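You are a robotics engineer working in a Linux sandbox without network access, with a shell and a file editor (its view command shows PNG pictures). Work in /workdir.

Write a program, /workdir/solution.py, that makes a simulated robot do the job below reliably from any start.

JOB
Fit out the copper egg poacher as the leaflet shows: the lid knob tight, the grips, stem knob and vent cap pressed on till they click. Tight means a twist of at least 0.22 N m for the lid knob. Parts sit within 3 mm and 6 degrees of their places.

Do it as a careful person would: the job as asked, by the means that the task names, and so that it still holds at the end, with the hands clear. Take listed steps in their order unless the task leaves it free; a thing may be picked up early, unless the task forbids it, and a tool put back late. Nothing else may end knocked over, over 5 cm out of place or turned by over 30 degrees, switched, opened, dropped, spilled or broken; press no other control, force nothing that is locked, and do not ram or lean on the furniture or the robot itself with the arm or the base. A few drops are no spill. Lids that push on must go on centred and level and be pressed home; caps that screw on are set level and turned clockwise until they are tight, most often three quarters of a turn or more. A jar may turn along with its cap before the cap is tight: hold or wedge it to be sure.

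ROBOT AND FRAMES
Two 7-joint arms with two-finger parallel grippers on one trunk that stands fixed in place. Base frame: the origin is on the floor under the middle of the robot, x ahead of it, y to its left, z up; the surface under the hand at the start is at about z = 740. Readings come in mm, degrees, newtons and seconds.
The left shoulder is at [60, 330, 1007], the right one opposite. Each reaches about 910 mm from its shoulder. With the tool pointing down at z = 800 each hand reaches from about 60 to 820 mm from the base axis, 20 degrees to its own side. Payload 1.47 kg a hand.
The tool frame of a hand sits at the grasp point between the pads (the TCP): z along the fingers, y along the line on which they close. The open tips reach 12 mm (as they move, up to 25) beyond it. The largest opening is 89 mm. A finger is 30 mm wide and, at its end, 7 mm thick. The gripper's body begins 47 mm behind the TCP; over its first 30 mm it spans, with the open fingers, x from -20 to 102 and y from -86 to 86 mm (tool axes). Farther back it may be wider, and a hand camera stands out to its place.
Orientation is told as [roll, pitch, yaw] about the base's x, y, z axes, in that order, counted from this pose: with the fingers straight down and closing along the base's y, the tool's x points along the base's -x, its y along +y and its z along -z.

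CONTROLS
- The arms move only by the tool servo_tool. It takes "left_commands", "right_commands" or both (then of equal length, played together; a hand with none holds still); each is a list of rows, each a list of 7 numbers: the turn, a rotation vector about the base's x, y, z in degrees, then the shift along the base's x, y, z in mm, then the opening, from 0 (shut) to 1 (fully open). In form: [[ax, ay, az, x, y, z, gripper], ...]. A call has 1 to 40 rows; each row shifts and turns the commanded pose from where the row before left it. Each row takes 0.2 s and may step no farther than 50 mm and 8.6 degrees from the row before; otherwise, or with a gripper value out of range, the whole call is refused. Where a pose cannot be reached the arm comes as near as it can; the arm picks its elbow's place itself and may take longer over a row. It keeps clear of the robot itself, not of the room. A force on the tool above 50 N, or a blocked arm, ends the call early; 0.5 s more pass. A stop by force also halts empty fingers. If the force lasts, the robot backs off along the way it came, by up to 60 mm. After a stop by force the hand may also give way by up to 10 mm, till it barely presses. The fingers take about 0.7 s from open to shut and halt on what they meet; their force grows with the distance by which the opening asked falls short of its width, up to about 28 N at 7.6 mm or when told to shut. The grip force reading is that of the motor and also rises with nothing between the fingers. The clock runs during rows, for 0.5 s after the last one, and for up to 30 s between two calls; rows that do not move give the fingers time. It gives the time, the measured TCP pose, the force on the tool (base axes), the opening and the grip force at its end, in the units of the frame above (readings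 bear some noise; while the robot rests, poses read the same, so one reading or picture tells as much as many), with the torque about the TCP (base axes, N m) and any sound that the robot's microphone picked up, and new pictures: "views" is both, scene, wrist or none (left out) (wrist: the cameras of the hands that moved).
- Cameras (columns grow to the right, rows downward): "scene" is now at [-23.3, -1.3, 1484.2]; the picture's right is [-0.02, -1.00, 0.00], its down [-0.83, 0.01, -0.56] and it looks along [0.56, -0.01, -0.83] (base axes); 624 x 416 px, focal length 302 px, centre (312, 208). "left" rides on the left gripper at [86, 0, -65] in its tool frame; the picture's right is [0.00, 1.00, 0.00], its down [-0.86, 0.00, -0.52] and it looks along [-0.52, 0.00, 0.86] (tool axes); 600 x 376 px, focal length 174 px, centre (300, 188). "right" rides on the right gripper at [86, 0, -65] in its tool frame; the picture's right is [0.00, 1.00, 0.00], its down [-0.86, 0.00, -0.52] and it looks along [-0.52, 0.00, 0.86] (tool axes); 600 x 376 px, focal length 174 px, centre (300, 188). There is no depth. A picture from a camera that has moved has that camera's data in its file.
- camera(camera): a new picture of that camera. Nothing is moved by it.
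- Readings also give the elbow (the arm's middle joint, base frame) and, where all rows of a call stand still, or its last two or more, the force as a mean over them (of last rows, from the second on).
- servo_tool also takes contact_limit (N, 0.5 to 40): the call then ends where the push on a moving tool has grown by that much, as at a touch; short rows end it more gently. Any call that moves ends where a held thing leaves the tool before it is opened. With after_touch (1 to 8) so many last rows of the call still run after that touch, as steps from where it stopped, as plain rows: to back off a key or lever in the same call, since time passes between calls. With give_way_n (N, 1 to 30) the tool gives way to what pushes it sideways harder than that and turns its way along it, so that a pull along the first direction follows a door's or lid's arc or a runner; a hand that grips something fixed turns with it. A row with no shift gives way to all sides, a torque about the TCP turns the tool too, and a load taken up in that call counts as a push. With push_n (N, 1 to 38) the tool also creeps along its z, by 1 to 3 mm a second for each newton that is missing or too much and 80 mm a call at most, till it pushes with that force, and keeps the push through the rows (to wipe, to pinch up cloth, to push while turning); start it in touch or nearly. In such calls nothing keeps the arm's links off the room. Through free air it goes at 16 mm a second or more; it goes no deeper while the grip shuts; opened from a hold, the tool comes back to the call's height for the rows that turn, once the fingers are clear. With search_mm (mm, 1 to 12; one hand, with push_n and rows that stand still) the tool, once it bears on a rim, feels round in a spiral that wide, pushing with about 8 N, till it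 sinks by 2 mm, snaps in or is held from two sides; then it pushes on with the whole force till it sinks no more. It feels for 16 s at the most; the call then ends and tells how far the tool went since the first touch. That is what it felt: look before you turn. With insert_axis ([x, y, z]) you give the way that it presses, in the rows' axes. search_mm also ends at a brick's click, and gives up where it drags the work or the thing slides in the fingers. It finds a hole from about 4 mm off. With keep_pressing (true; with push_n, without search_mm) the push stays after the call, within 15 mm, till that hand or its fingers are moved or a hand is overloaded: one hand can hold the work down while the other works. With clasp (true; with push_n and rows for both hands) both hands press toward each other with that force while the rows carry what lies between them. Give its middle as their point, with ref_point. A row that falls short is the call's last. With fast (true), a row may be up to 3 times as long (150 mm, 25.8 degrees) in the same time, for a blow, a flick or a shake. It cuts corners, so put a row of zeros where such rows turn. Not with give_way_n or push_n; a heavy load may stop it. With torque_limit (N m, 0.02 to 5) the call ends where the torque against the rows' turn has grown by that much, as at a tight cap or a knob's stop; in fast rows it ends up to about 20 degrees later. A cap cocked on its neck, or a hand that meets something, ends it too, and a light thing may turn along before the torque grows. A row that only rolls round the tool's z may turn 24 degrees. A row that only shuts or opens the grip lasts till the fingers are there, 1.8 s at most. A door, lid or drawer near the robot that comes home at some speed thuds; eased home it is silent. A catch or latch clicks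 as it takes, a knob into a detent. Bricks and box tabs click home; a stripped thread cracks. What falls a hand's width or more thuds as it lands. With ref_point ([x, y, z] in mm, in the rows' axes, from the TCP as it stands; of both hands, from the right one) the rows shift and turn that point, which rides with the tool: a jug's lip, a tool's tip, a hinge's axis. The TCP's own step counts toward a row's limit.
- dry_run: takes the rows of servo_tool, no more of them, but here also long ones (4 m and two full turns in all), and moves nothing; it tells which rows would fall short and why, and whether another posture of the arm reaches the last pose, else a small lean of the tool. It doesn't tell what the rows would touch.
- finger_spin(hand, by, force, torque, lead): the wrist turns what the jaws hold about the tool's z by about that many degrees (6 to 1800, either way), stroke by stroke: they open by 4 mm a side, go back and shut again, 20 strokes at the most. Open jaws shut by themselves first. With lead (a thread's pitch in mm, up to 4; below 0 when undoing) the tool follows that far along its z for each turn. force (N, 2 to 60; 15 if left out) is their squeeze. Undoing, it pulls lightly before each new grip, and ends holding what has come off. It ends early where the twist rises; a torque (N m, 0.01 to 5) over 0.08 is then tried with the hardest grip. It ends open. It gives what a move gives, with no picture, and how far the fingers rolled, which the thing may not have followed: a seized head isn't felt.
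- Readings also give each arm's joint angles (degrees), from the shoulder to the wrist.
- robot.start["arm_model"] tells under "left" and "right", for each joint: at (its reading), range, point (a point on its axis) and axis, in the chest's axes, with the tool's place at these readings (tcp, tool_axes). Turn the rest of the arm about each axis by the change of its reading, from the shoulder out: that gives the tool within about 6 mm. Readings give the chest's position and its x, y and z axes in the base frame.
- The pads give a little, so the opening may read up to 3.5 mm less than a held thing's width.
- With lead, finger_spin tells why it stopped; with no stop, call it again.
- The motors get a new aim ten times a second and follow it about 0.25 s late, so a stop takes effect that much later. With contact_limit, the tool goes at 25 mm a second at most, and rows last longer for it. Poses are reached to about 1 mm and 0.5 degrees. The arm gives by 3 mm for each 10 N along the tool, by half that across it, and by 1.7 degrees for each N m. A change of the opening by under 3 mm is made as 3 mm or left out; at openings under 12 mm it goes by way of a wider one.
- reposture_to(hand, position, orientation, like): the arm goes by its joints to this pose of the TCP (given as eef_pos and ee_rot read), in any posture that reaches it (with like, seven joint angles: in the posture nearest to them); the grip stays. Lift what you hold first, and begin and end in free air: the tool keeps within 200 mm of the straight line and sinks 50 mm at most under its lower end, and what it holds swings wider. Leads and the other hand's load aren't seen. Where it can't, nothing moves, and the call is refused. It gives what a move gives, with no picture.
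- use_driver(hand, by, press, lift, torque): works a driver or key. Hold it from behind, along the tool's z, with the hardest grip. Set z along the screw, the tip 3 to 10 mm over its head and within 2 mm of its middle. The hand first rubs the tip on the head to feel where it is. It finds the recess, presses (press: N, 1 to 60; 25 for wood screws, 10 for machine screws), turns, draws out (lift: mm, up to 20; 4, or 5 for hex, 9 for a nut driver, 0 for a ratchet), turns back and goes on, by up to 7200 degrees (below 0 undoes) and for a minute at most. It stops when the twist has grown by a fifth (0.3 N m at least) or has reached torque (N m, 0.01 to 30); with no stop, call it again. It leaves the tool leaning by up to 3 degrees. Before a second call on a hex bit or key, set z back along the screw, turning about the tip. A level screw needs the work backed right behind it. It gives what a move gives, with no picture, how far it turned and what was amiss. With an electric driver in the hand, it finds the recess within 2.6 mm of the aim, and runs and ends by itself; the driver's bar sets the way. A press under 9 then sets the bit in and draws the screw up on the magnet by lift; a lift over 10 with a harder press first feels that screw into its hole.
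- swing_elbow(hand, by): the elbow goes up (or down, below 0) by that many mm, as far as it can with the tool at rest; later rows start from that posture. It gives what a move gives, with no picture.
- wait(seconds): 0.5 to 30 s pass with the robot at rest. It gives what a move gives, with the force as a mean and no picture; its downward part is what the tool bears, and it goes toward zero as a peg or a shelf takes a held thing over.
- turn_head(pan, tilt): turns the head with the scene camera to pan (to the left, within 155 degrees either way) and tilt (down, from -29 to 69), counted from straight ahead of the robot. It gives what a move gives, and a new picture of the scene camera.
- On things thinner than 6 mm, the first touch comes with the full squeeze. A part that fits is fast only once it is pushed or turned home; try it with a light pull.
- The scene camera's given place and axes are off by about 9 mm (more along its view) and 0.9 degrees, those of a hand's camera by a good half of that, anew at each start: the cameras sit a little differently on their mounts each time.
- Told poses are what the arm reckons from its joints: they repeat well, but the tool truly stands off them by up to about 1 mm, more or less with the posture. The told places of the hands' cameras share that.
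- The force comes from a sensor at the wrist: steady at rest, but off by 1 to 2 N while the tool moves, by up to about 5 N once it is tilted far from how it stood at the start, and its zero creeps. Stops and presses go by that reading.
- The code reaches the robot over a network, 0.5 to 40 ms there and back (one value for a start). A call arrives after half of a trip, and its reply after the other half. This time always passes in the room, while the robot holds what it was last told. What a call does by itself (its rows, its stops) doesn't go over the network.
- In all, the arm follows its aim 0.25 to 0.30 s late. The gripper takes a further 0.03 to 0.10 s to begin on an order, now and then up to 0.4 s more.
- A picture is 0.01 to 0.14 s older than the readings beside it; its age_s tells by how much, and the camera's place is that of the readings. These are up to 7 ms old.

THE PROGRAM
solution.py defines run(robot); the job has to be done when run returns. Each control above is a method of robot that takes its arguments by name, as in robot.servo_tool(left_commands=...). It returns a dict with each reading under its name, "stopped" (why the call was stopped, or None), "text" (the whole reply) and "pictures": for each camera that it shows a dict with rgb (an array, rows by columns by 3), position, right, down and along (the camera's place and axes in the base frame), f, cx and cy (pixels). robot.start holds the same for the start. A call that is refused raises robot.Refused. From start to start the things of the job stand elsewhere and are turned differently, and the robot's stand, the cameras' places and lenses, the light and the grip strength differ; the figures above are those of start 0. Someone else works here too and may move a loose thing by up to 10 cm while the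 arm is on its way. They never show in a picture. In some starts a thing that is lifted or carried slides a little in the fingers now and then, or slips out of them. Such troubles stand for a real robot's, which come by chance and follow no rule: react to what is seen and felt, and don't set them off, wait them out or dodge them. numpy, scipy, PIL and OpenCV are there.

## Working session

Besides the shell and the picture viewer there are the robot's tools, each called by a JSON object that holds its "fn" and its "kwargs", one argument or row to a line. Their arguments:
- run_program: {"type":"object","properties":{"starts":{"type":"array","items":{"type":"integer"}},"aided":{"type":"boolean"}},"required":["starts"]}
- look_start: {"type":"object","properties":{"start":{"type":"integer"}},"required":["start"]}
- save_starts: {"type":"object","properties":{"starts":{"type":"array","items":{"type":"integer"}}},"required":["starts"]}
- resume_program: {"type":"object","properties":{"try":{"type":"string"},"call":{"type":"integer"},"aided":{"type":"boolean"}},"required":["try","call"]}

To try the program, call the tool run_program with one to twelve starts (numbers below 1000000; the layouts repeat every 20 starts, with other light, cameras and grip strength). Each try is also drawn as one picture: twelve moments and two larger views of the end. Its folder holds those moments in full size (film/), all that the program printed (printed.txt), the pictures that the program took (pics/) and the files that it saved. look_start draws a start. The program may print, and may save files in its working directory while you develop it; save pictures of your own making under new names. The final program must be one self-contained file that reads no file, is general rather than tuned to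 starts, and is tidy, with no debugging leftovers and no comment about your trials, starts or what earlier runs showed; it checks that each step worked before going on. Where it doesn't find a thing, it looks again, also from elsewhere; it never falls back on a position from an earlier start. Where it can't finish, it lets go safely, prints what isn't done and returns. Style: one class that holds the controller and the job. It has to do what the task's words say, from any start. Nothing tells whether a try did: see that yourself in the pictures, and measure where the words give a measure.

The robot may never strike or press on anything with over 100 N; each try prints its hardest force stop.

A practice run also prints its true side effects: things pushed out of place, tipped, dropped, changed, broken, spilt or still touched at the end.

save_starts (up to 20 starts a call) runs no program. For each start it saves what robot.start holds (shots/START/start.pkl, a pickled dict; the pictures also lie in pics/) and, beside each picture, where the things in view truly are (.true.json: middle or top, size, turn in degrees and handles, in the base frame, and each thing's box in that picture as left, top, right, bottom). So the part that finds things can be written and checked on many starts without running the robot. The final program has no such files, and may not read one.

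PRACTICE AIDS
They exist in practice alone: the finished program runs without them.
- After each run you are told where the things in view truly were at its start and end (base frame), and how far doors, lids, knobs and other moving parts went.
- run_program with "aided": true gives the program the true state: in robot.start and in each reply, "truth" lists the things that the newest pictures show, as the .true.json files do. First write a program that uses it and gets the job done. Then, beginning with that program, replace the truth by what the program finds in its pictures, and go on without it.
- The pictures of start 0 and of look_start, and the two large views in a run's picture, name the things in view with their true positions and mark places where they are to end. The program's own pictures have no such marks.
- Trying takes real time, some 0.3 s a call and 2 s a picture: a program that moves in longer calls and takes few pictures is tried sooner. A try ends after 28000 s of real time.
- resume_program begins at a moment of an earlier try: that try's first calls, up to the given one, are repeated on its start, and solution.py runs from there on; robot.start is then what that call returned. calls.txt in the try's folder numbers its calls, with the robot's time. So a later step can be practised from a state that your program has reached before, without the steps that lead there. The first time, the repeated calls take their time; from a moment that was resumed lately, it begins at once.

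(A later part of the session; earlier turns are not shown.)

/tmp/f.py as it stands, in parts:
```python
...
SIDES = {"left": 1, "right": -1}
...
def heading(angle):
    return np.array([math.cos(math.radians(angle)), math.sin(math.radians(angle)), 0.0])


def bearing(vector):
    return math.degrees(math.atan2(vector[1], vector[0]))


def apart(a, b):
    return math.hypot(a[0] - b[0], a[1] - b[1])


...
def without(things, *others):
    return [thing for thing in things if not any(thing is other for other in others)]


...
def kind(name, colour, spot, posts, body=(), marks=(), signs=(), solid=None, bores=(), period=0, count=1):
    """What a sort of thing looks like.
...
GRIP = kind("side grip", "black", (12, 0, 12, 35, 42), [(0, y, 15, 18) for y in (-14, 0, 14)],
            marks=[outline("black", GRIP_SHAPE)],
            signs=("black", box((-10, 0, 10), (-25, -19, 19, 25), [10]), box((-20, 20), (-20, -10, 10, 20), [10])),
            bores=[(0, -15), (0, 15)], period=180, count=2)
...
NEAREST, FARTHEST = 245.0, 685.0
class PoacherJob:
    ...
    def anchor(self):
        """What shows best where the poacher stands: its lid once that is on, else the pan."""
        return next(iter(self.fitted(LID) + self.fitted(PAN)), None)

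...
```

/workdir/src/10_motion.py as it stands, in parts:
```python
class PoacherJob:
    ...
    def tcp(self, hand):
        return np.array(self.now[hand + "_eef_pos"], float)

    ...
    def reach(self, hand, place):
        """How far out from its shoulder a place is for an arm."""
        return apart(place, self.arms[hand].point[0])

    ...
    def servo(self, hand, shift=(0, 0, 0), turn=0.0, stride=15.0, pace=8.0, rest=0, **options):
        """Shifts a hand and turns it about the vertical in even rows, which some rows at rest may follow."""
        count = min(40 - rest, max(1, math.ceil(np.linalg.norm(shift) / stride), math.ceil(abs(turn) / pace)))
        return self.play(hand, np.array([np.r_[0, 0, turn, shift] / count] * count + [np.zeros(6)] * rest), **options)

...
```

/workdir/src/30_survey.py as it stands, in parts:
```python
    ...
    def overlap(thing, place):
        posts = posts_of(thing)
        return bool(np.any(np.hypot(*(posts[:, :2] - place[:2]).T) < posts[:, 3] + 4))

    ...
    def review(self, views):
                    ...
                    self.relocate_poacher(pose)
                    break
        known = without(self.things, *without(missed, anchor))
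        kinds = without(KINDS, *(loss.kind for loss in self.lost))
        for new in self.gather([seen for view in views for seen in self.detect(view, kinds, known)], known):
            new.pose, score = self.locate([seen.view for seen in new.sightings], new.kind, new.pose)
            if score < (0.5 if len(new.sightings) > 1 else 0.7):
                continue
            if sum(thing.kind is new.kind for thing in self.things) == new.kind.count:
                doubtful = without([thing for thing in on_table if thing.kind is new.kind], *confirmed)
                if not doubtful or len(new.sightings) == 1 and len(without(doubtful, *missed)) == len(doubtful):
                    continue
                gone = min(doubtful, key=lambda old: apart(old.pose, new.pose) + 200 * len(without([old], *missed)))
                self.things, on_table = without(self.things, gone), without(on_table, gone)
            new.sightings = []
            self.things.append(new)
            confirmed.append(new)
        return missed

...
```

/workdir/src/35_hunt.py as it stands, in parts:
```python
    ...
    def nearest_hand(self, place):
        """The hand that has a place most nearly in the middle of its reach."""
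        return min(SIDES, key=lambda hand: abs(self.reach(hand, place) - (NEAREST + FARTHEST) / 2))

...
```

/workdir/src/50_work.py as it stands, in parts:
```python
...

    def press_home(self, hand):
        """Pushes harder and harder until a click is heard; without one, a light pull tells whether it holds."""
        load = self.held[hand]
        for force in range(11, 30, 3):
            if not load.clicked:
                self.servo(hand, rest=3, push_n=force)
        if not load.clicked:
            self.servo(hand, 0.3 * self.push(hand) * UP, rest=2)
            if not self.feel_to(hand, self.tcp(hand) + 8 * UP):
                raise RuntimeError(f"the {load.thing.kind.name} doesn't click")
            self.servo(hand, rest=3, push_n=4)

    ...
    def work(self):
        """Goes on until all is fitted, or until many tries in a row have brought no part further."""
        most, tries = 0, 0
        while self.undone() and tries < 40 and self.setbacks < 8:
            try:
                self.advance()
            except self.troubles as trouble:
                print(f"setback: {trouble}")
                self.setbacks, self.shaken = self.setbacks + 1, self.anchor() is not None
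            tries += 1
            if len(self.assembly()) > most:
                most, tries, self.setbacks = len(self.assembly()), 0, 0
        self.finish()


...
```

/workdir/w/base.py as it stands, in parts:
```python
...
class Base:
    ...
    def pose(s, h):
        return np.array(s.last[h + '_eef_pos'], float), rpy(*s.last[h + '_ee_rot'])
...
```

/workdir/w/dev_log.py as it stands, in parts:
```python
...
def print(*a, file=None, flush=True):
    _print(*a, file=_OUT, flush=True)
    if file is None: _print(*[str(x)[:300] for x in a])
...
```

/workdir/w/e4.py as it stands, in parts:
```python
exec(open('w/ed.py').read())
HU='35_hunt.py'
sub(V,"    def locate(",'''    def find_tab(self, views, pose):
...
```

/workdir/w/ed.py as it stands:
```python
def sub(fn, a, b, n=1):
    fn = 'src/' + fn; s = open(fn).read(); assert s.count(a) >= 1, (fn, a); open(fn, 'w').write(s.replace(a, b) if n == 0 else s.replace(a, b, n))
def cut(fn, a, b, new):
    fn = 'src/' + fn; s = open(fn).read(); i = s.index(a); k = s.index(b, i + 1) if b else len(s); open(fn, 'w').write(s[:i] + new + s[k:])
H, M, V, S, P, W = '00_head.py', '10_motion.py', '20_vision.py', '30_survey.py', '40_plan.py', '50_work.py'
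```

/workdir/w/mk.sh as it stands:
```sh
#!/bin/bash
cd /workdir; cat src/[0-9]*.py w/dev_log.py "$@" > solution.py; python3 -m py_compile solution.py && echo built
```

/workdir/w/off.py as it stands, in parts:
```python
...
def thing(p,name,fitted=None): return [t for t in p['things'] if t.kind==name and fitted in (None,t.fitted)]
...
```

```bash
cd /workdir; python3 - <<'EOF'
exec(open('w/ed.py').read())
cut(W, '    def press_home', '        if not load.clicked:\n            self.servo(hand, 0.3', '''    def press_home(self, hand):
        """Pushes harder and harder until a click is heard; without one, a light pull tells whether it holds.

        The lugs stand out beyond the pan's foot: a push on them leans inward, so that the pan doesn't tip.
        """
        load, start = self.held[hand], self.tcp(hand)
        inward = heading(bearing(self.anchor().pose[:3] - start)) * (load.thing.kind is GRIP)
        for force in range(11, 30, 3):
            if not load.clicked and self.tcp(hand)[2] > start[2] - 9:
                self.servo(hand, 0.1 * force * inward, rest=3, push_n=force)
''')
sub('35_hunt.py', '''        """The hand that has a place most nearly in the middle of its reach."""
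        return min(SIDES, key=lambda hand: abs(self.reach(hand, place) - (NEAREST + FARTHEST) / 2))''',
'''        """The hand that has a place most nearly in the middle of its reach; too near is less bad than too far."""
        beyond = {hand: self.reach(hand, place) - (NEAREST + FARTHEST) / 2 for hand in SIDES}
        return min(SIDES, key=lambda hand: max(beyond[hand], -0.6 * beyond[hand]))''')
sub(W, 'tries < 40 and self.setbacks < 8', 'tries < 60 and self.setbacks < 12')
EOF
sed -n '/def press_home/,/def grip_anew/p' src/50_work.py; cut -c1-200 runs/060_start227/say.txt | grep -v poacher | sed -n 1,90p
```

```text
    def press_home(self, hand):
        """Pushes harder and harder until a click is heard; without one, a light pull tells whether it holds.

        The lugs stand out beyond the pan's foot: a push on them leans inward, so that the pan doesn't tip.
        """
        load, start = self.held[hand], self.tcp(hand)
        inward = heading(bearing(self.anchor().pose[:3] - start)) * (load.thing.kind is GRIP)
        for force in range(11, 30, 3):
            if not load.clicked and self.tcp(hand)[2] > start[2] - 9:
                self.servo(hand, 0.1 * force * inward, rest=3, push_n=force)
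        if not load.clicked:
            self.servo(hand, 0.3 * self.push(hand) * UP, rest=2)
            if not self.feel_to(hand, self.tcp(hand) + 8 * UP):
                raise RuntimeError(f"the {load.thing.kind.name} doesn't click")
            self.servo(hand, rest=3, push_n=4)

    def grip_anew(self, hand, place):
    0 #0 == side grip call 0
   56 #15 survey stem(605,102,0) side(537,180,131) side(506,95,60) egg(355,10,84) rack(720,254,86) pan(517,-90,90) egg(398,162,349) vent(346,-381,-1) lid(332,-291,-0) egg(677,-38,5) lid(600,-361,92) c
   56 #15 == side grip call 33 lost side grip
   56 #15 == side grip call 33
   92 #19 took side grip left [536.92 179.37 740.   131.61] yaw 132 lean 0 0 off [-0.37  0.   24.2 ] w 55.9
  108 #20     PECKS 3 side grip [0.53 0.45 0.2 ]
  108 #20   in [0.53 0.45 1.  ] F [ 0.3 -0.3  0.3] j3 12
  114 #20   pressed [517.7  22.3 817.9] y90.4 F[-6.   5.4 19.3] T-0.11 w55.9
  125 #22 == side grip call 63
  161 #26 took side grip right [505.7   94.53 740.    60.61] yaw 241 lean 0 0 off [-0.34 -0.   25.  ] w 55.9
  170 #27   in [ 0.08 -0.15  1.5 ] F [-0.1 -0.4  0.4] j3 -2
  176 #27   pressed [ 519.  -202.5  819.3] y-90.0 F[-7.1 -3.1 19.2] T0.13 w55.9
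  187 #29 == rack call 93
  219 #33 took rack left [719.45 253.34 740.    85.76] yaw 150 lean 0 0 off [-0.37  0.   30.8 ] w 12.9
  229 #34   in [ 0.28 -0.18  0.1 ] F [ 0.5 -0.8  1.4] j3 7
  241 #36   sits rack [-0.4 -0.4  0.  -0.2] 0.92 true 
  241 #36 == stem knob call 116
  255 #38   sits rack [-0.2 -0.5  0.  -0.2] 0.91 true 
  273 #40 took stem knob right [606.81 102.24 740.    13.18] yaw 210 lean 0 0 off [-0.02  0.   27.3 ] w 19.8
  282 #41   in [ 0.07 -0.03  1.5 ] F [0.  0.  0.7] j3 -1
  283 #41   pressed [518.9 -90.5 825.5] y-149.1 F[-2.6 -1.7  9.4] T0.00 w19.8
  293 #43   OFF out of true rack [ 0.1 -1.7  0.  -0.1] 0.88 true 
  306 #47   OFF out of true rack [ 0.  -1.6  0.  -0. ] 0.90 true 
  324 #47   TRUED UP rack
  335 #51   sits rack [-0.5 -0.7  0.  -0.1] 0.89 true 
  335 #51 == egg cup call 164
  349 #53   sits rack [-0.5 -0.7  0.  -0.1] 0.90 true 
  368 #55 took egg cup right [357.01   9.76 740.    85.01] yaw 265 lean 0 0 off [-17.9   0.   55.4] w 14.1
  377 #56   in [0.26 0.23 0.  ] F [-0.1 -0.9  2.3] j3 -8
  389 #58   sits egg cup [ 0.6 -0.2  0.   0. ] 0.72 true 
  389 #58 == egg cup call 186
  401 #60   sits rack [-0.4 -0.7  0.  -0.2] 0.78 true 
  420 #62 took egg cup left [397.56 161.8  740.   347.82] yaw 528 lean 0 0 off [-18.24   0.    54.6 ] w 14.1
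  430 #63   in [ 0.11 -0.04  0.2 ] F [ 0.7 -0.9  1.2] j3 8
  440 #65   sits egg cup [ 0.7 -0.2  0.   1.5] 0.80 true 
  440 #65 == egg cup call 209
  454 #67   sits rack [-0.4 -1.2  0.  -0.4] 0.67 true 
  464 #69 == egg cup call 219
  490 #71 took egg cup right [678.69 -37.82 740.     6.46] yaw -30 lean 0 0 off [-0.24 -0.   37.5 ] w 55.5
  503 #71 set down [620.    50.   740.     6.46] yaw -30 pitch 0
  503 #71 == egg cup call 232
  513 #73   sits rack [-0.7 -1.   0.  -0.3] 0.70 true 
  535 #75 took egg cup right [621.14  50.62 740.     5.54] yaw 6 lean 0 0 off [18.22  0.   55.3 ] w 14.1
  546 #76   in [-0.23  0.11  0.2 ] F [ 0.1 -0.6  0.1] j3 -20
  558 #78   sits egg cup [-1.1  0.2  0.   0. ] 0.73 true 
  558 #78 == egg cup call 255
  566 #80   OFF out of true rack [-0.4 -1.6  0.  -0.2] 0.68 true 
  581 #84   OFF out of true rack [-0.3 -1.7  0.  -0.2] 0.80 true 
  599 #84   TRUED UP rack
  610 #88   sits rack [-0.5 -0.4  0.  -0.2] 0.83 true 
  623 #90 == egg cup call 288 lost egg cup
  639 #94   leads egg cup [485.73 -62.45 782.     0.23] [425.73 -74.45 782.     0.23] [388.   -78.   758.     0.23] [ 364.  -114.   746.     0.2]
  656 #100   identify egg cup [486. -62. 782.] [477. -53. 791. 293. 100. 121.] tilt 157 sc 0.41 
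  680 #106   identify egg cup [426. -74. 782.] [ 462.  -90.  792.  374.    9. -121.] tilt 122 sc 0.36 
  704 #112   identify egg cup [388. -78. 758.] [458. -81. 774. 396. -26. -91.] tilt 95 sc 0.28 
  728 #118   identify egg cup [ 364. -114.  746.] [ 403. -118.  812.  224.  -16. -124.] tilt 125 sc 0.39 
  752 #125   leads egg cup [593.73 -86.45 794.     0.2 ] [545.73 -14.45 794.     0.17] [581.73 -38.45 794.     0.17] [473.73 -62.45 842.     0.16]
  769 #131   identify egg cup [594. -86. 794.] [549. -46. 787.  73.  41.  11.] tilt 43 sc 0.44 
  793 #137   identify egg cup [546. -14. 794.] [517.  29. 787.  22.  68.   3.] tilt 68 sc 0.45 
  818 #143   identify egg cup [582. -38. 794.] [566. -56. 783.  64.  -1. -26.] tilt 26 sc 0.37 
  840 #149   identify egg cup [474. -62. 842.] [473. -64. 806. 272. -32. -54.] tilt 63 sc 0.41 
  866 #156   leads egg cup [496.   450.   758.     0.31] [473.73 -50.45 794.     0.24] [593.73 -98.45 782.     0.24] [472.   -78.   758.     0.21]
  880 #162   identify egg cup [496. 450. 758.] [498. 444. 740. 127.   0.  -0.] tilt 0 sc 0.88 
  880 #162 == egg cup call 439
  892 #164   sits rack [-0.6 -0.4  0.  -0.3] 0.76 true 
  912 #166 took egg cup left [498.17 444.28 740.   127.26] yaw 127 lean 0 0 off [18.18  0.   54.9 ] w 14.1
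  923 #167   in [-0.03 -0.07  0.3 ] F [ 1.1 -0.5  1.2] j3 26
  934 #169   sits egg cup [-0.3 -0.2  0.   1.5] 0.82 true 
  934 #169 == lid call 461
  945 #171   sits rack [-0.5 -0.7  0.  -0.3] 0.68 true 
  945 #171   sits egg cup [0.5 0.1 0.  0. ] 0.67 true 
  945 #171   sits egg cup [ 0.  -0.3  0.   1.5] 0.72 true 
  945 #171   sits egg cup [-0.3  0.2  0.   0. ] 0.85 true 
  945 #171   sits egg cup [0.1 0.3 0.  1.5] 0.75 true 
  964 #173 took lid right [ 598.98 -361.77  740.     92.12] yaw 150 lean 0 0 off [-0.09  0.   49.7 ] w 14.1
  977 #174   in [ 0.22  0.17 -0.1 ] F [-0.6 -1.1 -2.3] j3 36
  989 #176   OFF out of true lid [ 0.1  1.6  0.  -1.1] 0.95 true 
 1003 #180   OFF out of true lid [ 0.   1.9  0.  -0.2] 0.85 true 
 1019 #180   TRUED UP lid
 1030 #184   sits lid [ 0.  -0.1  0.  -0.2] 0.85 true 
 1030 #184 == collar call 508
 1036 #186   sits lid [-0.4 -0.3  0.  -1.6] 0.95 true 
 1054 #188 took collar right [ 399.74 -452.81  740.      0.  ] yaw 150 lean 0 0 off [ 0.22 -0.   24.8 ] w 41.4
 1064 #189   in [-0.02  0.32  0.1 ] F [-0.2 -1.1 -0.1] j3 21
 1074 #191   sits collar [-0.2  0.3  0.   0. ] 0.81 true 
 1074 #191 == lid knob call 530
 1083 #193   sits lid [-0.5 -0.3  0.  -1.6] 0.94 true 
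 1101 #195 took lid knob right [ 331.23 -290.46  740.    -32.85] yaw 180 lean 0 0 off [-0.07 -0.   33.7 ] w 33.4
 1109 #196   in [-0.14  0.08  4.  ] F [-0.1 -0.9  0.5] j3 10
 1209 #196     tighten True (-0.01, 15) [517.8 -89.8 866.6] y-15.9 F[-5.  -3.7 14.3] T0.30 w33.8
```

```bash
cd /workdir; sed -n 2p runs/060_start227/say.txt; python3 - <<'EOF'
import pickle, numpy as np, sys
sys.path.insert(0,'.')
from types import SimpleNamespace
L = pickle.load(open('runs/060_start227/log.pkl','rb'))
prev=None
for i,e in enumerate(L):
    cups=[tuple(np.round(t.pose[[0,1,3]]).astype(int).tolist()) for t in e['things'] if t.kind=='egg cup' and not t.fitted]
    if cups!=prev and i<95: print(i, e['cam'], np.round(e['origin']), cups)
    prev=cups
EOF
```

```text
   56 #15 survey stem(605,102,0) side(537,180,131) side(506,95,60) egg(355,10,84) rack(720,254,86) pan(517,-90,90) egg(398,162,349) vent(346,-381,-1) lid(332,-291,-0) egg(677,-38,5) lid(600,-361,92) collar(401,-453,0) leaflet [ 747.23 -118.38  740.      3.95]
0 scene [ -23.    2. 1485.] []
8 right [ 391. -311. 1064.] [(355, 10, 84), (398, 162, 349), (677, -38, 5)]
17 left [480. 244. 895.] [(355, 10, 83), (398, 162, 349), (678, -37, -2)]
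22 right [ 516. -288.  948.] [(354, 10, 82), (398, 162, 349), (678, -38, -8)]
36 right [ 475. -166.  948.] [(354, 10, 82), (398, 162, 349), (678, -38, -8), (677, -37, 2)]
38 right [511.  96. 893.] [(356, 10, 81), (398, 162, 349), (678, -38, -8), (677, -37, 2)]
43 right [ 498. -175.  952.] [(356, 10, 80), (398, 162, 349), (678, -38, -8), (677, -37, 2)]
53 right [342. -75. 921.] [(356, 9, 82), (398, 162, 349), (678, -38, -8), (677, -37, 2)]
55 right [624.  19. 940.] [(357, 10, 85), (398, 162, 349), (678, -38, -8), (677, -37, 2)]
56 right [ 492. -118.  948.] [(398, 162, 349), (678, -38, -8), (677, -37, 2)]
60 left [312. 179. 922.] [(398, 162, 349), (678, -37, 2), (678, -37, 2)]
62 left [ 626. -198.  939.] [(398, 162, 348), (678, -37, 2), (678, -37, 2)]
63 left [527. -42. 949.] [(678, -37, 2), (678, -37, 2)]
65 right [ 424. -188.  949.] [(678, -38, 3), (678, -38, 3)]
69 right [754. -81. 922.] [(679, -38, 7), (679, -38, 7)]
71 right [ 547. -118.  948.] [(620, 50, 6), (679, -38, 6)]
73 right [536.  43. 922.] [(622, 52, 3), (679, -38, 6)]
75 right [533. -76. 939.] [(621, 51, 6), (679, -38, 6)]
76 right [ 425. -188.  949.] [(679, -38, 6)]
90 right [ 679. -124.  969.] []
```

```bash
cd /workdir; python3 - <<'EOF'
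exec(open('w/ed.py').read())
cut(S, '            if sum(thing.kind is new.kind for thing in self.things) == new.kind.count:', '            new.sightings = []', '''            doubtful = without([thing for thing in on_table if thing.kind is new.kind], *confirmed)
            if sum(thing.kind is new.kind for thing in self.things) < new.kind.count:
                doubtful = [thing for thing in doubtful if self.overlap(thing, new.pose)]
            elif not doubtful or len(new.sightings) == 1 and len(without(doubtful, *missed)) == len(doubtful):
                continue
            if doubtful:
                gone = min(doubtful, key=lambda old: apart(old.pose, new.pose) + 200 * len(without([old], *missed)))
                self.things, on_table = without(self.things, gone), without(on_table, gone)
''')
EOF
sed -n '/def review/,/return missed/p' src/30_survey.py; cat src/40_plan.py
```

```text
    def review(self, views):
        """Brings the layout up to date with some pictures; gives the things that aren't where they were."""
        anchor = self.anchor()
        on_table = [thing for thing in self.loose() if standing(thing) and not raised(thing.pose)]
        missed, confirmed = [], []
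        for thing in on_table + [anchor] * (anchor is not None):
            showing = self.in_sight(views, thing)
            if showing:
                pose, score = self.fit(showing, self.outlines(thing), thing.pose)
                (confirmed if score > 0.45 else missed).append(thing)
                if score > 0.45 and len(showing) > 1 and thing is not anchor:
                    thing.pose = pose
        if not without([anchor], *missed):
            level = anchor.pose[2]
            for new in self.gather([seen for view in views for seen in self.detect(view, [anchor.kind], level=level)]):
                pose, score = self.locate([seen.view for seen in new.sightings], anchor.kind, new.pose)
                if score > 0.5:
                    self.relocate_poacher(pose)
                    break
        known = without(self.things, *without(missed, anchor))
        kinds = without(KINDS, *(loss.kind for loss in self.lost))
        for new in self.gather([seen for view in views for seen in self.detect(view, kinds, known)], known):
            new.pose, score = self.locate([seen.view for seen in new.sightings], new.kind, new.pose)
            if score < (0.5 if len(new.sightings) > 1 else 0.7):
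                continue
            doubtful = without([thing for thing in on_table if thing.kind is new.kind], *confirmed)
            if sum(thing.kind is new.kind for thing in self.things) < new.kind.count:
                doubtful = [thing for thing in doubtful if self.overlap(thing, new.pose)]
            elif not doubtful or len(new.sightings) == 1 and len(without(doubtful, *missed)) == len(doubtful):
                continue
            if doubtful:
                gone = min(doubtful, key=lambda old: apart(old.pose, new.pose) + 200 * len(without([old], *missed)))
                self.things, on_table = without(self.things, gone), without(on_table, gone)
            new.sightings = []
            self.things.append(new)
            confirmed.append(new)
        return missed
    # ------------------------------------------------------------------ planning

    def within_reach(self, hand, points):
        distance = np.linalg.norm(np.asarray(points)[..., :2] - self.arms[hand].point[0][:2], axis=-1)
        return (distance > NEAREST) & (distance < FARTHEST)

    def grasp(self, hand, thing, yaw, pose):
        """The way to take hold of a standing part in order to fit it, or None if the hand can't get there."""
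        held = STEP_OF[thing.kind.name].hold
        place = placed(held.point, pose) + fingertip(held.width) * UP
        over = place + (thing.kind.posts[:, 2].max() - held.point[2] + 12) * UP
        joints = self.posture(hand, place, yaw)
        if joints is None or self.posture(hand, over, yaw) is None:
            return None
        for spare in (14, 7):
            gap = self.clearance(hand, joints, held.width + spare, [thing])
            if gap > (-2 if raised(pose) else 3):
                return Record(hand=hand, thing=thing, width=held.width, slack=3, yaw=yaw, lean=PLUMB, place=place,
                              over=over, opening=held.width + spare, roll=joints[6],
                              cost=abs(joints[6]) / 60 - min(gap, 20) - spare + self.reach(hand, place) / 50)
        return None

    def grasps(self, hand, thing, pose):
        turn = STEP_OF[thing.kind.name].hold.turn
        if self.reach(hand, pose) > 760:
            return []
        yaws = range(0, 360, 30) if turn is None else pose[3] + turn + np.array([0, 180])
        return list(filter(None, (self.grasp(hand, thing, yaw, pose) for yaw in yaws)))

    def open_places(self, task):
        """The places of a step that are still empty, in the frame of their base."""
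        if task.kind is LID:
            pan = self.fitted(PAN)[0].pose
            return [max(task.places, key=lambda place: heading(pan[3] + place[3]) @ [-1, -1, 0])]
        return [place for place in task.places if all(apart(place, part.local) > 20 for part in self.fitted(task.kind))]

    def goals(self, task):
        """The poses in which a step still awaits parts."""
        return [within(base.pose, place) for base in self.fitted(task.base) for place in self.open_places(task)]

    def settings(self, hand, task, place, turn):
        """The ways to fit a part that is held with this turn against the hand."""
        base = self.fitted(task.base)[0]
        goal, width = within(base.pose, place), task.hold.width
        seat = placed(task.hold.point, goal) + fingertip(width) * UP
        skip = [thing for thing in self.assembly() if task.kind is not VENT_CAP or thing.kind is not LID_KNOB]
        options = []
        for yaw in goal[3] - turn + np.arange(0, 360, task.kind.period or 30):
            joints = self.posture(hand, seat, yaw)
            if joints is not None and self.posture(hand, seat + (task.entry + 14) * UP, yaw) is not None:
                gap = self.clearance(hand, joints, width + 8, skip)
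                if gap > 3:
                    options.append(Record(place=place, yaw=yaw, roll=joints[6],
                                          cost=abs(joints[6]) / 60 - min(gap, 20) + self.reach(hand, seat) / 50))
        return options

    def plan(self, task, things, hands=SIDES, pose=None):
        """The best way to take one of these parts straight to a place, or None."""
        plans, known = [], {}
        for thing in things:
            for hand in sorted(set(hands) - {thing.shuns}):
                for grasp in self.grasps(hand, thing, thing.pose if pose is None else pose):
                    turn = ((thing.pose if pose is None else pose)[3] - grasp.yaw) * (task.kind.period > 0)
                    if (hand, turn) not in known:
                        known[hand, turn] = [option for place in self.open_places(task)
                                             for option in self.settings(hand, task, place, turn)]
                    plans += [Record(grasp=grasp, place=option.place, yaw=option.yaw,
                                     cost=grasp.cost + option.cost + abs(option.roll - grasp.roll) / 12)
                              for option in known[hand, turn]]
        return min(plans, key=lambda plan: plan.cost, default=None)

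    def closing_lines(self, thing):
        """Lines on which the fingers could shut on a part, each with its pinch, its width and a cost.

        A small part may also be gripped anyhow, merely to get it out into the open.
        """
        axes, pinches, lines = attitude(thing.pose), STEP_OF[thing.kind.name].pinches, []
        turns = np.arange(0, 360, 15 if tilt_of(thing.pose) > 20 else 30)
        around = Rotation.from_rotvec(np.radians(turns)[:, None] * axes[:, 2]).apply(heading(bearing(axes[:, 2]) + 90))
        for rank, each in enumerate(pinches):
            ways = around if each.across is None else [axes[:, each.across], -axes[:, each.across]]
            cost = 15 * rank + self.chance.uniform(0, 25 * self.setbacks)
            lines += [(way, each, each.width, cost) for way in ways if abs(way[2]) < 0.65]
        if thing.kind.spot[2] < 20 and 20 < tilt_of(thing.pose) < 160:
            lines += [(way, pinches[0], np.ptp(thing.kind.points @ (way @ axes)), 150) for way in map(heading, turns)]
        return lines

    def pinches(self, thing):
        """Ways for the fingers to get round a part however it lies; those that right it best come first."""
        axes, found = attitude(thing.pose), []
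        solid, pads = placed(thing.kind.points, thing.pose), box((0, -7, 7, -11.5, 11.5), [0], (9, 6, 4.5, 2.5, 1))
        pitches = 0, -8, 8, -16, 16, -30, 30, -45, 45
        for (way, each, width, cost), pitch in itertools.product(self.closing_lines(thing), pitches):
            yaw, lean = bearing(way) - 90, (pitch, math.degrees(math.asin(way[2])))
            tool = tool_axes(yaw, lean)
            release, left = righting(axes[:, 2] @ tool)
            depths = pads[:, 2] + each.span * abs(axes[:, 2] @ tool[:, 2])
            places = placed(each.point, thing.pose) - (pads * [1, 0, -1] + fingertip(width) * UP) @ tool.T
            down = -tool_axes(0, (release, 0))[2]
            drop = (hand_outline(width) @ down).max() + 1 - ((solid - places[:, None]) @ tool @ down).max(1)
            costs = (cost + max(left - 12, 0) + 5 * np.maximum(drop, 0) + 0.4 * abs(pitch) + 0.8 * abs(lean[1])
                     + 0.4 * np.abs(pads[:, 0]) - 3 * np.minimum(depths, 9) + 1000 * (depths < 4.4))
            for spare in (14, 7):
                shape = hand_outline(width + spare, 9)
                points = places[:, None] + (shape + (fingertip(width) - fingertip(width + spare)) * UP) @ tool.T
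                local = (points - thing.pose[:3]) @ axes
                own = np.maximum(gaps_to(thing.kind.posts, local).min(-1), -local[..., 2]).min(1)
                margins = 0.05 * (fingertip(width) - shape[:, 2])
                fit = (own > 0.4) & (costs < 800) & ((points[..., 2] - margins).min(1) > TABLE + 1.4)
                if not fit.any():
                    continue
                gaps = (self.room(points[fit], [thing]) - margins).min(1)
                total = np.where(gaps > 1.2, costs[fit] - 2 * np.minimum(gaps, 10) - 1.5 * spare, np.inf)
                if np.isfinite(total.min()):
                    place = places[fit][total.argmin()]
                    found.append(Record(thing=thing, width=width, slack=3 if left < 150 else 8, yaw=yaw, lean=lean,
                                        place=place, over=place - max(35, width / 2 + 22) * tool[:, 2],
                                        opening=width + spare, cost=total.min()))
        return sorted(found, key=lambda grasp: grasp.cost)

    def gets_there(self, hand, grasp):
        """Whether an arm can go down the line of a grasp."""
        line = np.linspace(grasp.place, grasp.over, 3)
        postures = [self.posture(hand, place, grasp.yaw, grasp.lean) for place in line]
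        return (all(joints is not None and self.clearance(hand, joints, grasp.opening, [grasp.thing]) > 1
                    for joints in postures) and np.abs(postures[0] - postures[-1]).max() < 40)

    def free_spots(self, thing, near, wish, keep_out):
        """Places on the table with room for a part and for the fingers, the nearest and roomiest first."""
        radius = thing.kind.spot[3]
        spots = box(range(200, 760, 15), range(-520, 521, 15), [TABLE])
        spots = spots[self.on_table(spots, radius + wish - 20)]
        gaps = self.room(spots, [thing]) - radius
        if keep_out is not None:
            gaps = np.minimum(gaps, gaps_to(keep_out, spots).min(1) - radius)
        cost = np.linalg.norm(spots[:, :2] - near[:2], axis=1) - 6 * np.minimum(gaps, wish)
        return spots[gaps > 6][np.argsort(cost[gaps > 6])]

    def landing(self, hand, load, start, keep_out=None, onward=False):
        """A way to set down a part, as upright as can be, on a free spot; with onward, it can be fitted from there."""
        thing, task = load.thing, STEP_OF[load.thing.kind.name]
        pitch, left = righting(load.axes[:, 2])
        lean = (round(pitch), 0)
        shape = np.vstack([load.offset + thing.kind.points @ load.axes.T, hand_outline(load.width)])
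        lowest = (shape @ tool_axes(0, lean)[2]).min()
        middle = load.offset + thing.kind.spot[0] * load.axes[:, 2]
        spots = self.free_spots(thing, thing.pose, 45 if left < 1 else 90, keep_out)
        handy = self.within_reach(hand, spots)
        if onward:
            handy &= np.any([self.within_reach(each, spots) & self.within_reach(each, self.goals(task)).any()
                             for each in SIDES], 0)
        tried = []
        for spot in spots[handy]:
            if len(tried) == 12:
                break
            if any(apart(spot, other) < 40 for other in tried):
                continue
            tried.append(spot)
            for yaw in load.grasp.yaw + np.array([0, 45, -45, 90, -90, 135, -135, 180]):
                tool = tool_axes(yaw, lean)
                place = spot - tool @ middle * [1, 1, 0] - lowest * UP
                there = Record(hand=hand, thing=thing, yaw=yaw, lean=lean, place=place, over=place + 40 * UP,
                               opening=load.width + 14, pose=tilted_pose(place + tool @ load.offset, tool @ load.axes))
                if left < 1:
                    there.pose = np.r_[spot, there.pose[3]]
                if (self.gets_there(hand, there) and (not onward or self.plan(task, [thing], pose=there.pose))
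                        and self.sweep(hand, load, start, np.r_[place + 15 * UP, yaw, lean]) is not None):
                    return there
        return None

    def plan_shift(self, things, hands=SIDES, keep_out=None, onward=True):
        """A way to shift one of these parts to a better spot: a grasp and a landing, or None."""
        tries = 0
        for grasp in sorted((grasp for thing in things for grasp in self.pinches(thing)), key=lambda grasp: grasp.cost):
            nearest = self.nearest_hand(grasp.place)
            for hand in sorted(set(hands) - {grasp.thing.shuns}, key=lambda hand: hand != nearest):
                if tries < 16 and self.reach(hand, grasp.place) < 850 and self.gets_there(hand, grasp):
                    grasp.hand, tries = hand, tries + 1
                    start = np.r_[grasp.place, grasp.yaw, grasp.lean]
                    landing = self.landing(hand, held_as(grasp, grasp.place), start, keep_out, onward)
                    if landing is not None:
                        return grasp, landing
        return None

    def plan_drag(self, thing, goal):
        """A way to put shut fingertips on a part, as near to its middle as can be, or None."""
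        top = np.r_[middle_of(thing)[:2], placed(thing.kind.points, thing.pose)[:, 2].max() + fingertip(0)]
        way = bearing(goal - top)
        for inset, turn, hand in itertools.product((0, 6, 12, 16), (0, 180), SIDES):
            place = top + inset * heading(way)
            touch = Record(hand=hand, thing=thing, place=place, over=place + 70 * UP, yaw=way + turn, lean=PLUMB,
                           opening=0)
            if self.gets_there(hand, touch):
                return touch
        return None

    def handy(self, pan):
        """Whether both hands reach the middle of a pan that stands there, and one or the other all of it."""
        places = placed([(LUG, 0, 0), (-LUG, 0, 0), (VENT, 0, 0), (-VENT, 0, 0), *HOLES], pan)
        return (all(self.within_reach(hand, pan) for hand in SIDES)
                and np.any([self.within_reach(hand, places) for hand in SIDES], 0).all())

    def plan_slide(self, away_from=None):
        """The easiest way to slide the pan by a lug to a handy place, with the parts that are in its way."""
        pan, options = self.fitted(PAN)[0], []
        loose = without(self.loose(), away_from)
        for change in np.c_[box(range(-260, 161, 20), range(-200, 201, 20), [0]).repeat(5, 0),
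                            np.tile([0, 45, -45, 90, -90], 22 * 21)]:
            goal = pan.pose + change
            if not (all(self.handy(goal + [dx, 0, 0, 0]) for dx in (-15, 15)) and self.on_table(goal, 140)):
                continue
            poses = pan.pose + np.linspace(0, 1, 9)[:, None] * change
            swept = np.vstack([np.c_[placed(PAN.posts[:, :3], pose), PAN.posts[:, 3]] for pose in poses])
            if away_from is not None:
                distances = [apart(pose, middle_of(away_from)) for pose in poses]
                ends = gaps_to(swept[-len(PAN.posts):], middle_of(away_from) * [1, 1, 0])
                if min(distances) < distances[0] or ends.min() < away_from.kind.spot[3] + 40:
                    continue
            if (self.room(swept[:, :3] * [1, 1, 0] + (TABLE + 50) * UP, self.things) - swept[:, 3]).min() < 0:
                continue
            in_way = [thing for thing in loose if gaps_to(swept, thing.pose[:3]).min() < thing.kind.spot[3] + 6]
            options.append(Record(poses=poses, swept=swept, in_way=in_way,
                                  cost=math.hypot(*change[:2]) + abs(change[3]) / 2 + 120 * len(in_way)))
        for option in sorted(options, key=lambda option: option.cost)[:40]:
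            for hand in SIDES:
                for lug in STEP_OF[GRIP.name].places:
                    gripped = all(apart(lug, place) > 1 for place in self.open_places(STEP_OF[GRIP.name]))
                    width, tips = (56.2, LUG_TOP + 2) if gripped else (47.0, LUG_TOP - 10)
                    for turn in (0, 180):
                        local = np.array([lug[0] * 1.03, 0, tips + fingertip(width), turn])
                        path = [within(pose, local) for pose in option.poses]
                        postures = [self.posture(hand, pose[:3], pose[3]) for pose in path]
                        if (all(joints is not None for joints in postures)
                                and np.ptp([joints[6] for joints in postures]) < 160
                                and all(self.clearance(hand, joints, width + 14, self.assembly() + option.in_way) > 4
                                        for joints in postures)):
                            return Record(hand=hand, width=width, local=local, **vars(option))
        return None
```

```bash
cd /workdir; cat src/20_vision.py
```

```text
    # ------------------------------------------------------------------ pictures

    def snap(self, camera):
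        return self.develop(camera, self.robot.camera(camera=camera)["pictures"][camera])

    def develop(self, camera, picture):
        """A picture with its camera, its colours against the table's, and the part that the hand hides."""
        left, _, right = np.linalg.svd([picture["right"], picture["down"], picture["along"]])
        view = Record(camera=camera, rgb=picture["rgb"].astype(np.float32), f=picture["f"], axes=left @ right,
                      origin=np.array(picture["position"], float),
                      centre=np.array([picture["cx"], picture["cy"]]) - 0.5)
        view.open = np.ones(view.rgb.shape[:2], np.uint8)
        if camera in SIDES:
            self.mask_hand(view)
        logs = np.log(cv2.GaussianBlur(view.rgb, (0, 0), 0.7) + 8)
        pixels, seen = self.pixels(view, box(range(150, 900, 10), range(-600, 600, 10), [TABLE]))
        samples = logs[tuple(pixels[seen].round().astype(int).T[::-1])]
        bluish = samples[(samples[:, 2] - samples[:, 0] > 0.13) & (samples[:, 2] - samples[:, 1] > 0.05)]
        if len(bluish) >= 60 or camera not in self.table_colour:
            self.table_colour[camera] = np.median(np.c_[bluish[:, ::2] - bluish[:, 1:2], bluish[:, 1]], 0)
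        channels = logs[..., 0] - logs[..., 1], logs[..., 2] - logs[..., 1], logs[..., 1]
        red, blue, light = (values - float(usual) for values, usual in zip(channels, self.table_colour[camera]))
        warm = red - blue
        vivid = ramp(warm, 0.6, 0.9)
        hue = np.degrees(np.arctan2(-blue - 0.1, red - 0.1))
        grey = ramp(warm, 0.08, 0.24) * (1 - vivid)
        view.colours = {
            "light": light,
            "table": 1 - ramp(np.maximum(np.abs(warm + 0.03) - 0.03, np.abs(red + blue)), 0.1, 0.22),
            "grey": grey,
            "cream": ramp(-blue, 0.08, 0.33) * (1 - vivid),
            "black": np.maximum(0.5 * grey, ramp(light, -0.4, -1.1)) * ramp(warm, 0.7, 0.45),
            "steel": 1 - vivid,
            "white": ramp(warm, 0.08, 0.24) * ramp(light, 0.0, 0.35),
            "blue": ramp(-warm, 0.15, 0.5),
            "red": vivid * ramp(hue, 30, 18),
            "copper": vivid * ramp(hue, 15, 27) * ramp(hue, 66, 56),
            "yellow": vivid * ramp(hue, 52, 64),
        }
        return view

    def mask_hand(self, view):
        hand = view.camera
        half, tip = self.width(hand) / 2, fingertip(self.width(hand))
        pieces = [piece * [1, side, 1] for side in (-1, 1) for piece in (
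            box((-15, 15), (half, half + 13), (tip, tip - 38)),
            np.vstack([box((-18, 18), (half - 2, half + 22), [tip - 34]), box((-22, 22), (5, half + 44), [-50])]))]
        if self.held[hand] is not None:
            pieces.append(self.held[hand].outline)
        margin = 3 if self.mounts[hand].any() else 18
        for piece in pieces:
            hull = cv2.convexHull(self.project(view, self.tcp(hand) + piece @ self.axes(hand).T).astype(np.int32))
            cv2.fillConvexPoly(view.open, hull, 0)
            cv2.polylines(view.open, [hull], True, 0, 2 * margin)

    def lens(self, view, change=()):
        """Where a camera truly is and how it is turned, given how it sits on its mount and a change of that."""
        mount = self.mounts[view.camera] + np.pad(change, (0, 6 - len(change)))
        return view.origin + mount[:3] @ view.axes, cv2.Rodrigues(np.radians(mount[3:]))[0] @ view.axes

    def project(self, view, points, change=()):
        origin, axes = self.lens(view, change)
        local = (points - origin) @ axes.T
        return view.centre + view.f * local[..., :2] / np.maximum(local[..., 2:], 1.0)

    def under(self, view, pixels):
        """The points of the table's plane that these pixels show."""
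        origin, axes = self.lens(view)
        rays = (pixels - view.centre) / view.f @ axes[:2] + axes[2]
        return origin + rays * (TABLE - origin[2]) / np.minimum(rays[..., 2:], -0.1)

    def pixels(self, view, points):
        """Where points fall in a picture, and which of them it shows, at not too flat an angle."""
        pixels, rays = self.project(view, points), view.origin - points
        return pixels, self.shown(view.open, pixels) & (rays[..., 2] > 0.48 * np.linalg.norm(rays, axis=-1))

    @staticmethod
    def shown(mask, pixels):
        corner = np.array(mask.shape[::-1]) - 4
        columns, rows = np.moveaxis(np.clip(pixels, 0, corner).astype(int), -1, 0)
        return np.all((pixels > 3) & (pixels < corner), -1) & (mask[rows, columns] > 0)

    @staticmethod
    def sample(image, pixels):
        return map_coordinates(image, [pixels[..., 1], pixels[..., 0]], order=1, mode="nearest")

    # --------------------------------------------------------------- model fitting

    def trace(self, view, shape, pose, others=()):
        """Points round a shape's outline in a picture: in its own frame, in pixels, and their normals."""
        corners = self.project(view, placed(shape.points, pose))
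        hull = cv2.convexHull(corners.astype(np.float32), returnPoints=False)[:, 0]
        sides = corners[np.roll(hull, -1)] - corners[hull]
        lengths = np.maximum(np.linalg.norm(sides, axis=1), 1e-9)
        along = np.linspace(0, lengths.sum(), int(np.clip(lengths.sum() / 1.5, 16, 240)), endpoint=False)
        side = np.searchsorted(np.cumsum(lengths), along, side="right")
        share = ((along - np.cumsum(lengths)[side]) / lengths[side] + 1)[:, None]
        points = shape.points[hull[side]] * (1 - share) + shape.points[np.roll(hull, -1)[side]] * share
        pixels, keep = self.pixels(view, placed(points, pose))
        normals = (sides / lengths[:, None])[side] @ [[0, -1], [1, 0]]
        for other in others:
            if other is not shape and other.colour == shape.colour and not (other.hole or shape.hole):
                cover = cv2.convexHull(self.project(view, placed(other.points, pose)).astype(np.float32))[:, 0]
                outward = (np.roll(cover, -1, 0) - cover) @ [[0, -1], [1, 0]]
                outward /= np.maximum(np.linalg.norm(outward, axis=1), 1e-9)[:, None]
                keep &= (pixels @ outward.T - (cover * outward).sum(1)).max(1) > 1.0
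        return points[keep], pixels[keep], normals[keep] * (-1 if shape.hole else 1)

    def match(self, view, shapes, pose, window):
        """Pairs the outlines of a thing with the nearest edges in a picture."""
        offsets = np.arange(-window - 3, window + 3.01, 0.25)
        pairs, sought = [(np.zeros((0, 3)), np.zeros((0, 2)), np.zeros((0, 2)))], 0
        for shape in shapes:
            points, pixels, normals = self.trace(view, shape, pose, shapes)
            if not len(points):
                continue
            across = pixels[:, None] + offsets[:, None] * normals[:, None]
            profile = np.stack([self.sample(view.rgb[..., c], across) for c in range(3)], -1)
            slope = 4 * gaussian_filter1d(profile, 2.5, axis=1, order=1)
            each = np.arange(len(points))
            if shape.colour is None:
                steep = np.linalg.norm(slope, axis=-1) * (np.abs(offsets) <= window)
                good = steep.max(1) > 3
            else:
                fall = -4 * gaussian_filter1d(self.sample(view.colours[shape.colour], across), 3, axis=1, order=1)
                border = 12 + fall[:, 12:-12].argmax(1)
                good = fall[each, border] > 0.12
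                contrast = profile[each, border + 8] - profile[each, border - 5]
                steep = np.maximum(np.einsum("ijc,ic->ij", slope, contrast), 0)
                steep[np.abs(offsets - offsets[border][:, None]) > 2] = 0
            peak = np.clip(steep.argmax(1), 1, len(offsets) - 2)
            before, top, after = (steep[each, peak + k] for k in (-1, 0, 1))
            good &= (before > 0) & (after > 0)
            offset = offsets[peak] + 0.125 * (before - after) / np.minimum(before - 2 * top + after, -1e-6)
            pairs.append((points[good], normals[good], (pixels + offset[:, None] * normals)[good]))
            sought += len(points)
        points, normals, edges = (np.vstack(column) for column in zip(*pairs))
        return Record(view=view, points=points, normals=normals, edges=edges, sought=sought)

    def misfit(self, match, pose, change=()):
        return ((self.project(match.view, placed(match.points, pose), change) - match.edges) * match.normals).sum(1)

    def fit(self, views, shapes, pose, windows=(4, 2, 1.5), free=(1, 1, 0, 1), align=False):
        """Moves a thing's model onto its edges; gives the pose and the share of the outline that bears it out.

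        With align, pictures from opposite sides are also brought to agree, by a shift of the camera on its mount.
        """
        pose, size = np.array(pose, float), len(pose)
        free = np.r_[np.pad(free, (0, size - len(free))), [align and len(views) > 1] * 3].astype(float)
        origins, score = [view.origin for view in views], 0.0
        for window in windows:
            matches = [self.match(view, shapes, pose, window) for view in views]
            if sum(len(match.points) for match in matches) < 8:
                score = 0.0
                break
            change, left = best_change(
                lambda change: np.concatenate([self.misfit(match, pose + (free * change)[:size], (free * change)[size:])
                                               for match in matches]),
                [0.05, 0.05, 0.15] + [0.05] * (size - 3) + [0.5, 0.5, 1.0], 0.2 * window)
            pose = pose + (free * change)[:size]
            for view in views:
                view.origin = view.origin + (free * change)[size:] @ view.axes
            score = np.sum(np.abs(left) < 0.8) / max(sum(match.sought for match in matches), 16)
        if score < 0.4 or np.linalg.norm(views[0].origin - origins[0]) > 7:
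            for view, origin in zip(views, origins):
                view.origin = origin
            return pose, min(score, 0.4)
        return pose, score

    def find_turn(self, views, what, pose):
        """Tries all turns of a thing for the one at which its signs stand out best."""
        colour, strong, weak = what.signs
        yaws = np.arange(0.0, what.period, 3.0)
        points = np.array([placed(np.vstack([strong, weak]), np.r_[pose[:3], yaw]) for yaw in yaws])
        evidence = np.zeros(len(yaws))
        for view in views:
            pixels, seen = self.pixels(view, points)
            values = self.sample(view.colours[colour], pixels) * seen
            means = [values[:, part].sum(1) / np.maximum(seen[:, part].sum(1), 1)
                     for part in (slice(len(strong)), slice(len(strong), None))]
            evidence += (means[0] - means[1]) * seen.mean(1) ** 2
        return np.r_[pose[:3], yaws[evidence.argmax()]]

    def find_tab(self, views, pose):
        """Tries all turns of a cup for the one at which the edges of its tab show best, be they light or dark."""
        poses = pose + np.arange(0, 360, 1.5)[:, None] * np.eye(len(pose))[3]
        points, evidence = np.array([placed(TAB_EDGES, each) for each in poses]), 0.0
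        for view in views:
            down, right = np.gradient(cv2.GaussianBlur(view.colours["light"], (0, 0), 0.6))
            steps = (right + 1j * down) ** 2 / (right ** 2 + down ** 2 + 0.03 ** 2) * view.open
            pixels = self.project(view, points)
            spans = (pixels[..., -1, :] - pixels[..., 0, :]) @ [1, -1j]
            along = self.sample(steps, pixels[..., 1:-1, :]).mean(-1) * spans ** 2 / (np.abs(spans) + 1e-6)
            evidence -= along.real @ [1, 1, 1, 1, 0.5, 0.5]
        return poses[gaussian_filter1d(evidence, 1, mode="wrap").argmax()]

    def locate(self, views, what, pose, lift=False, align=False):
        """The pose of a thing that lies about there, turned any way."""
        windows = (9, 4, 2, 1.5) if what.spot[2] > 50 else (5, 3, 2, 1.5)
        if what.body:
            pose, score = self.fit(views, what.body, pose, windows[:2], (1, 1, lift, 0), align)
            if score < 0.25:
                return pose, score
            windows = windows[1:]
        if what.period:
            pose = self.find_turn(views, what, pose)
        return self.fit(views, what.body + what.marks, pose, windows, (1, 1, lift, what.period > 0), align)
```

```bash
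cd /workdir; w/mk.sh; cat w/p.sh
```

```text
built
#!/bin/bash
d=$(ls -d runs/*_start* | tail -1); [ -n "$1" ] && d=$(ls -d runs/$1* | tail -1)
sed -E 's/; the commanded pose[^[]*//; s/\[\]$//; s/ +/ /g' $d/say.txt | cut -c1-${2:-170}
```

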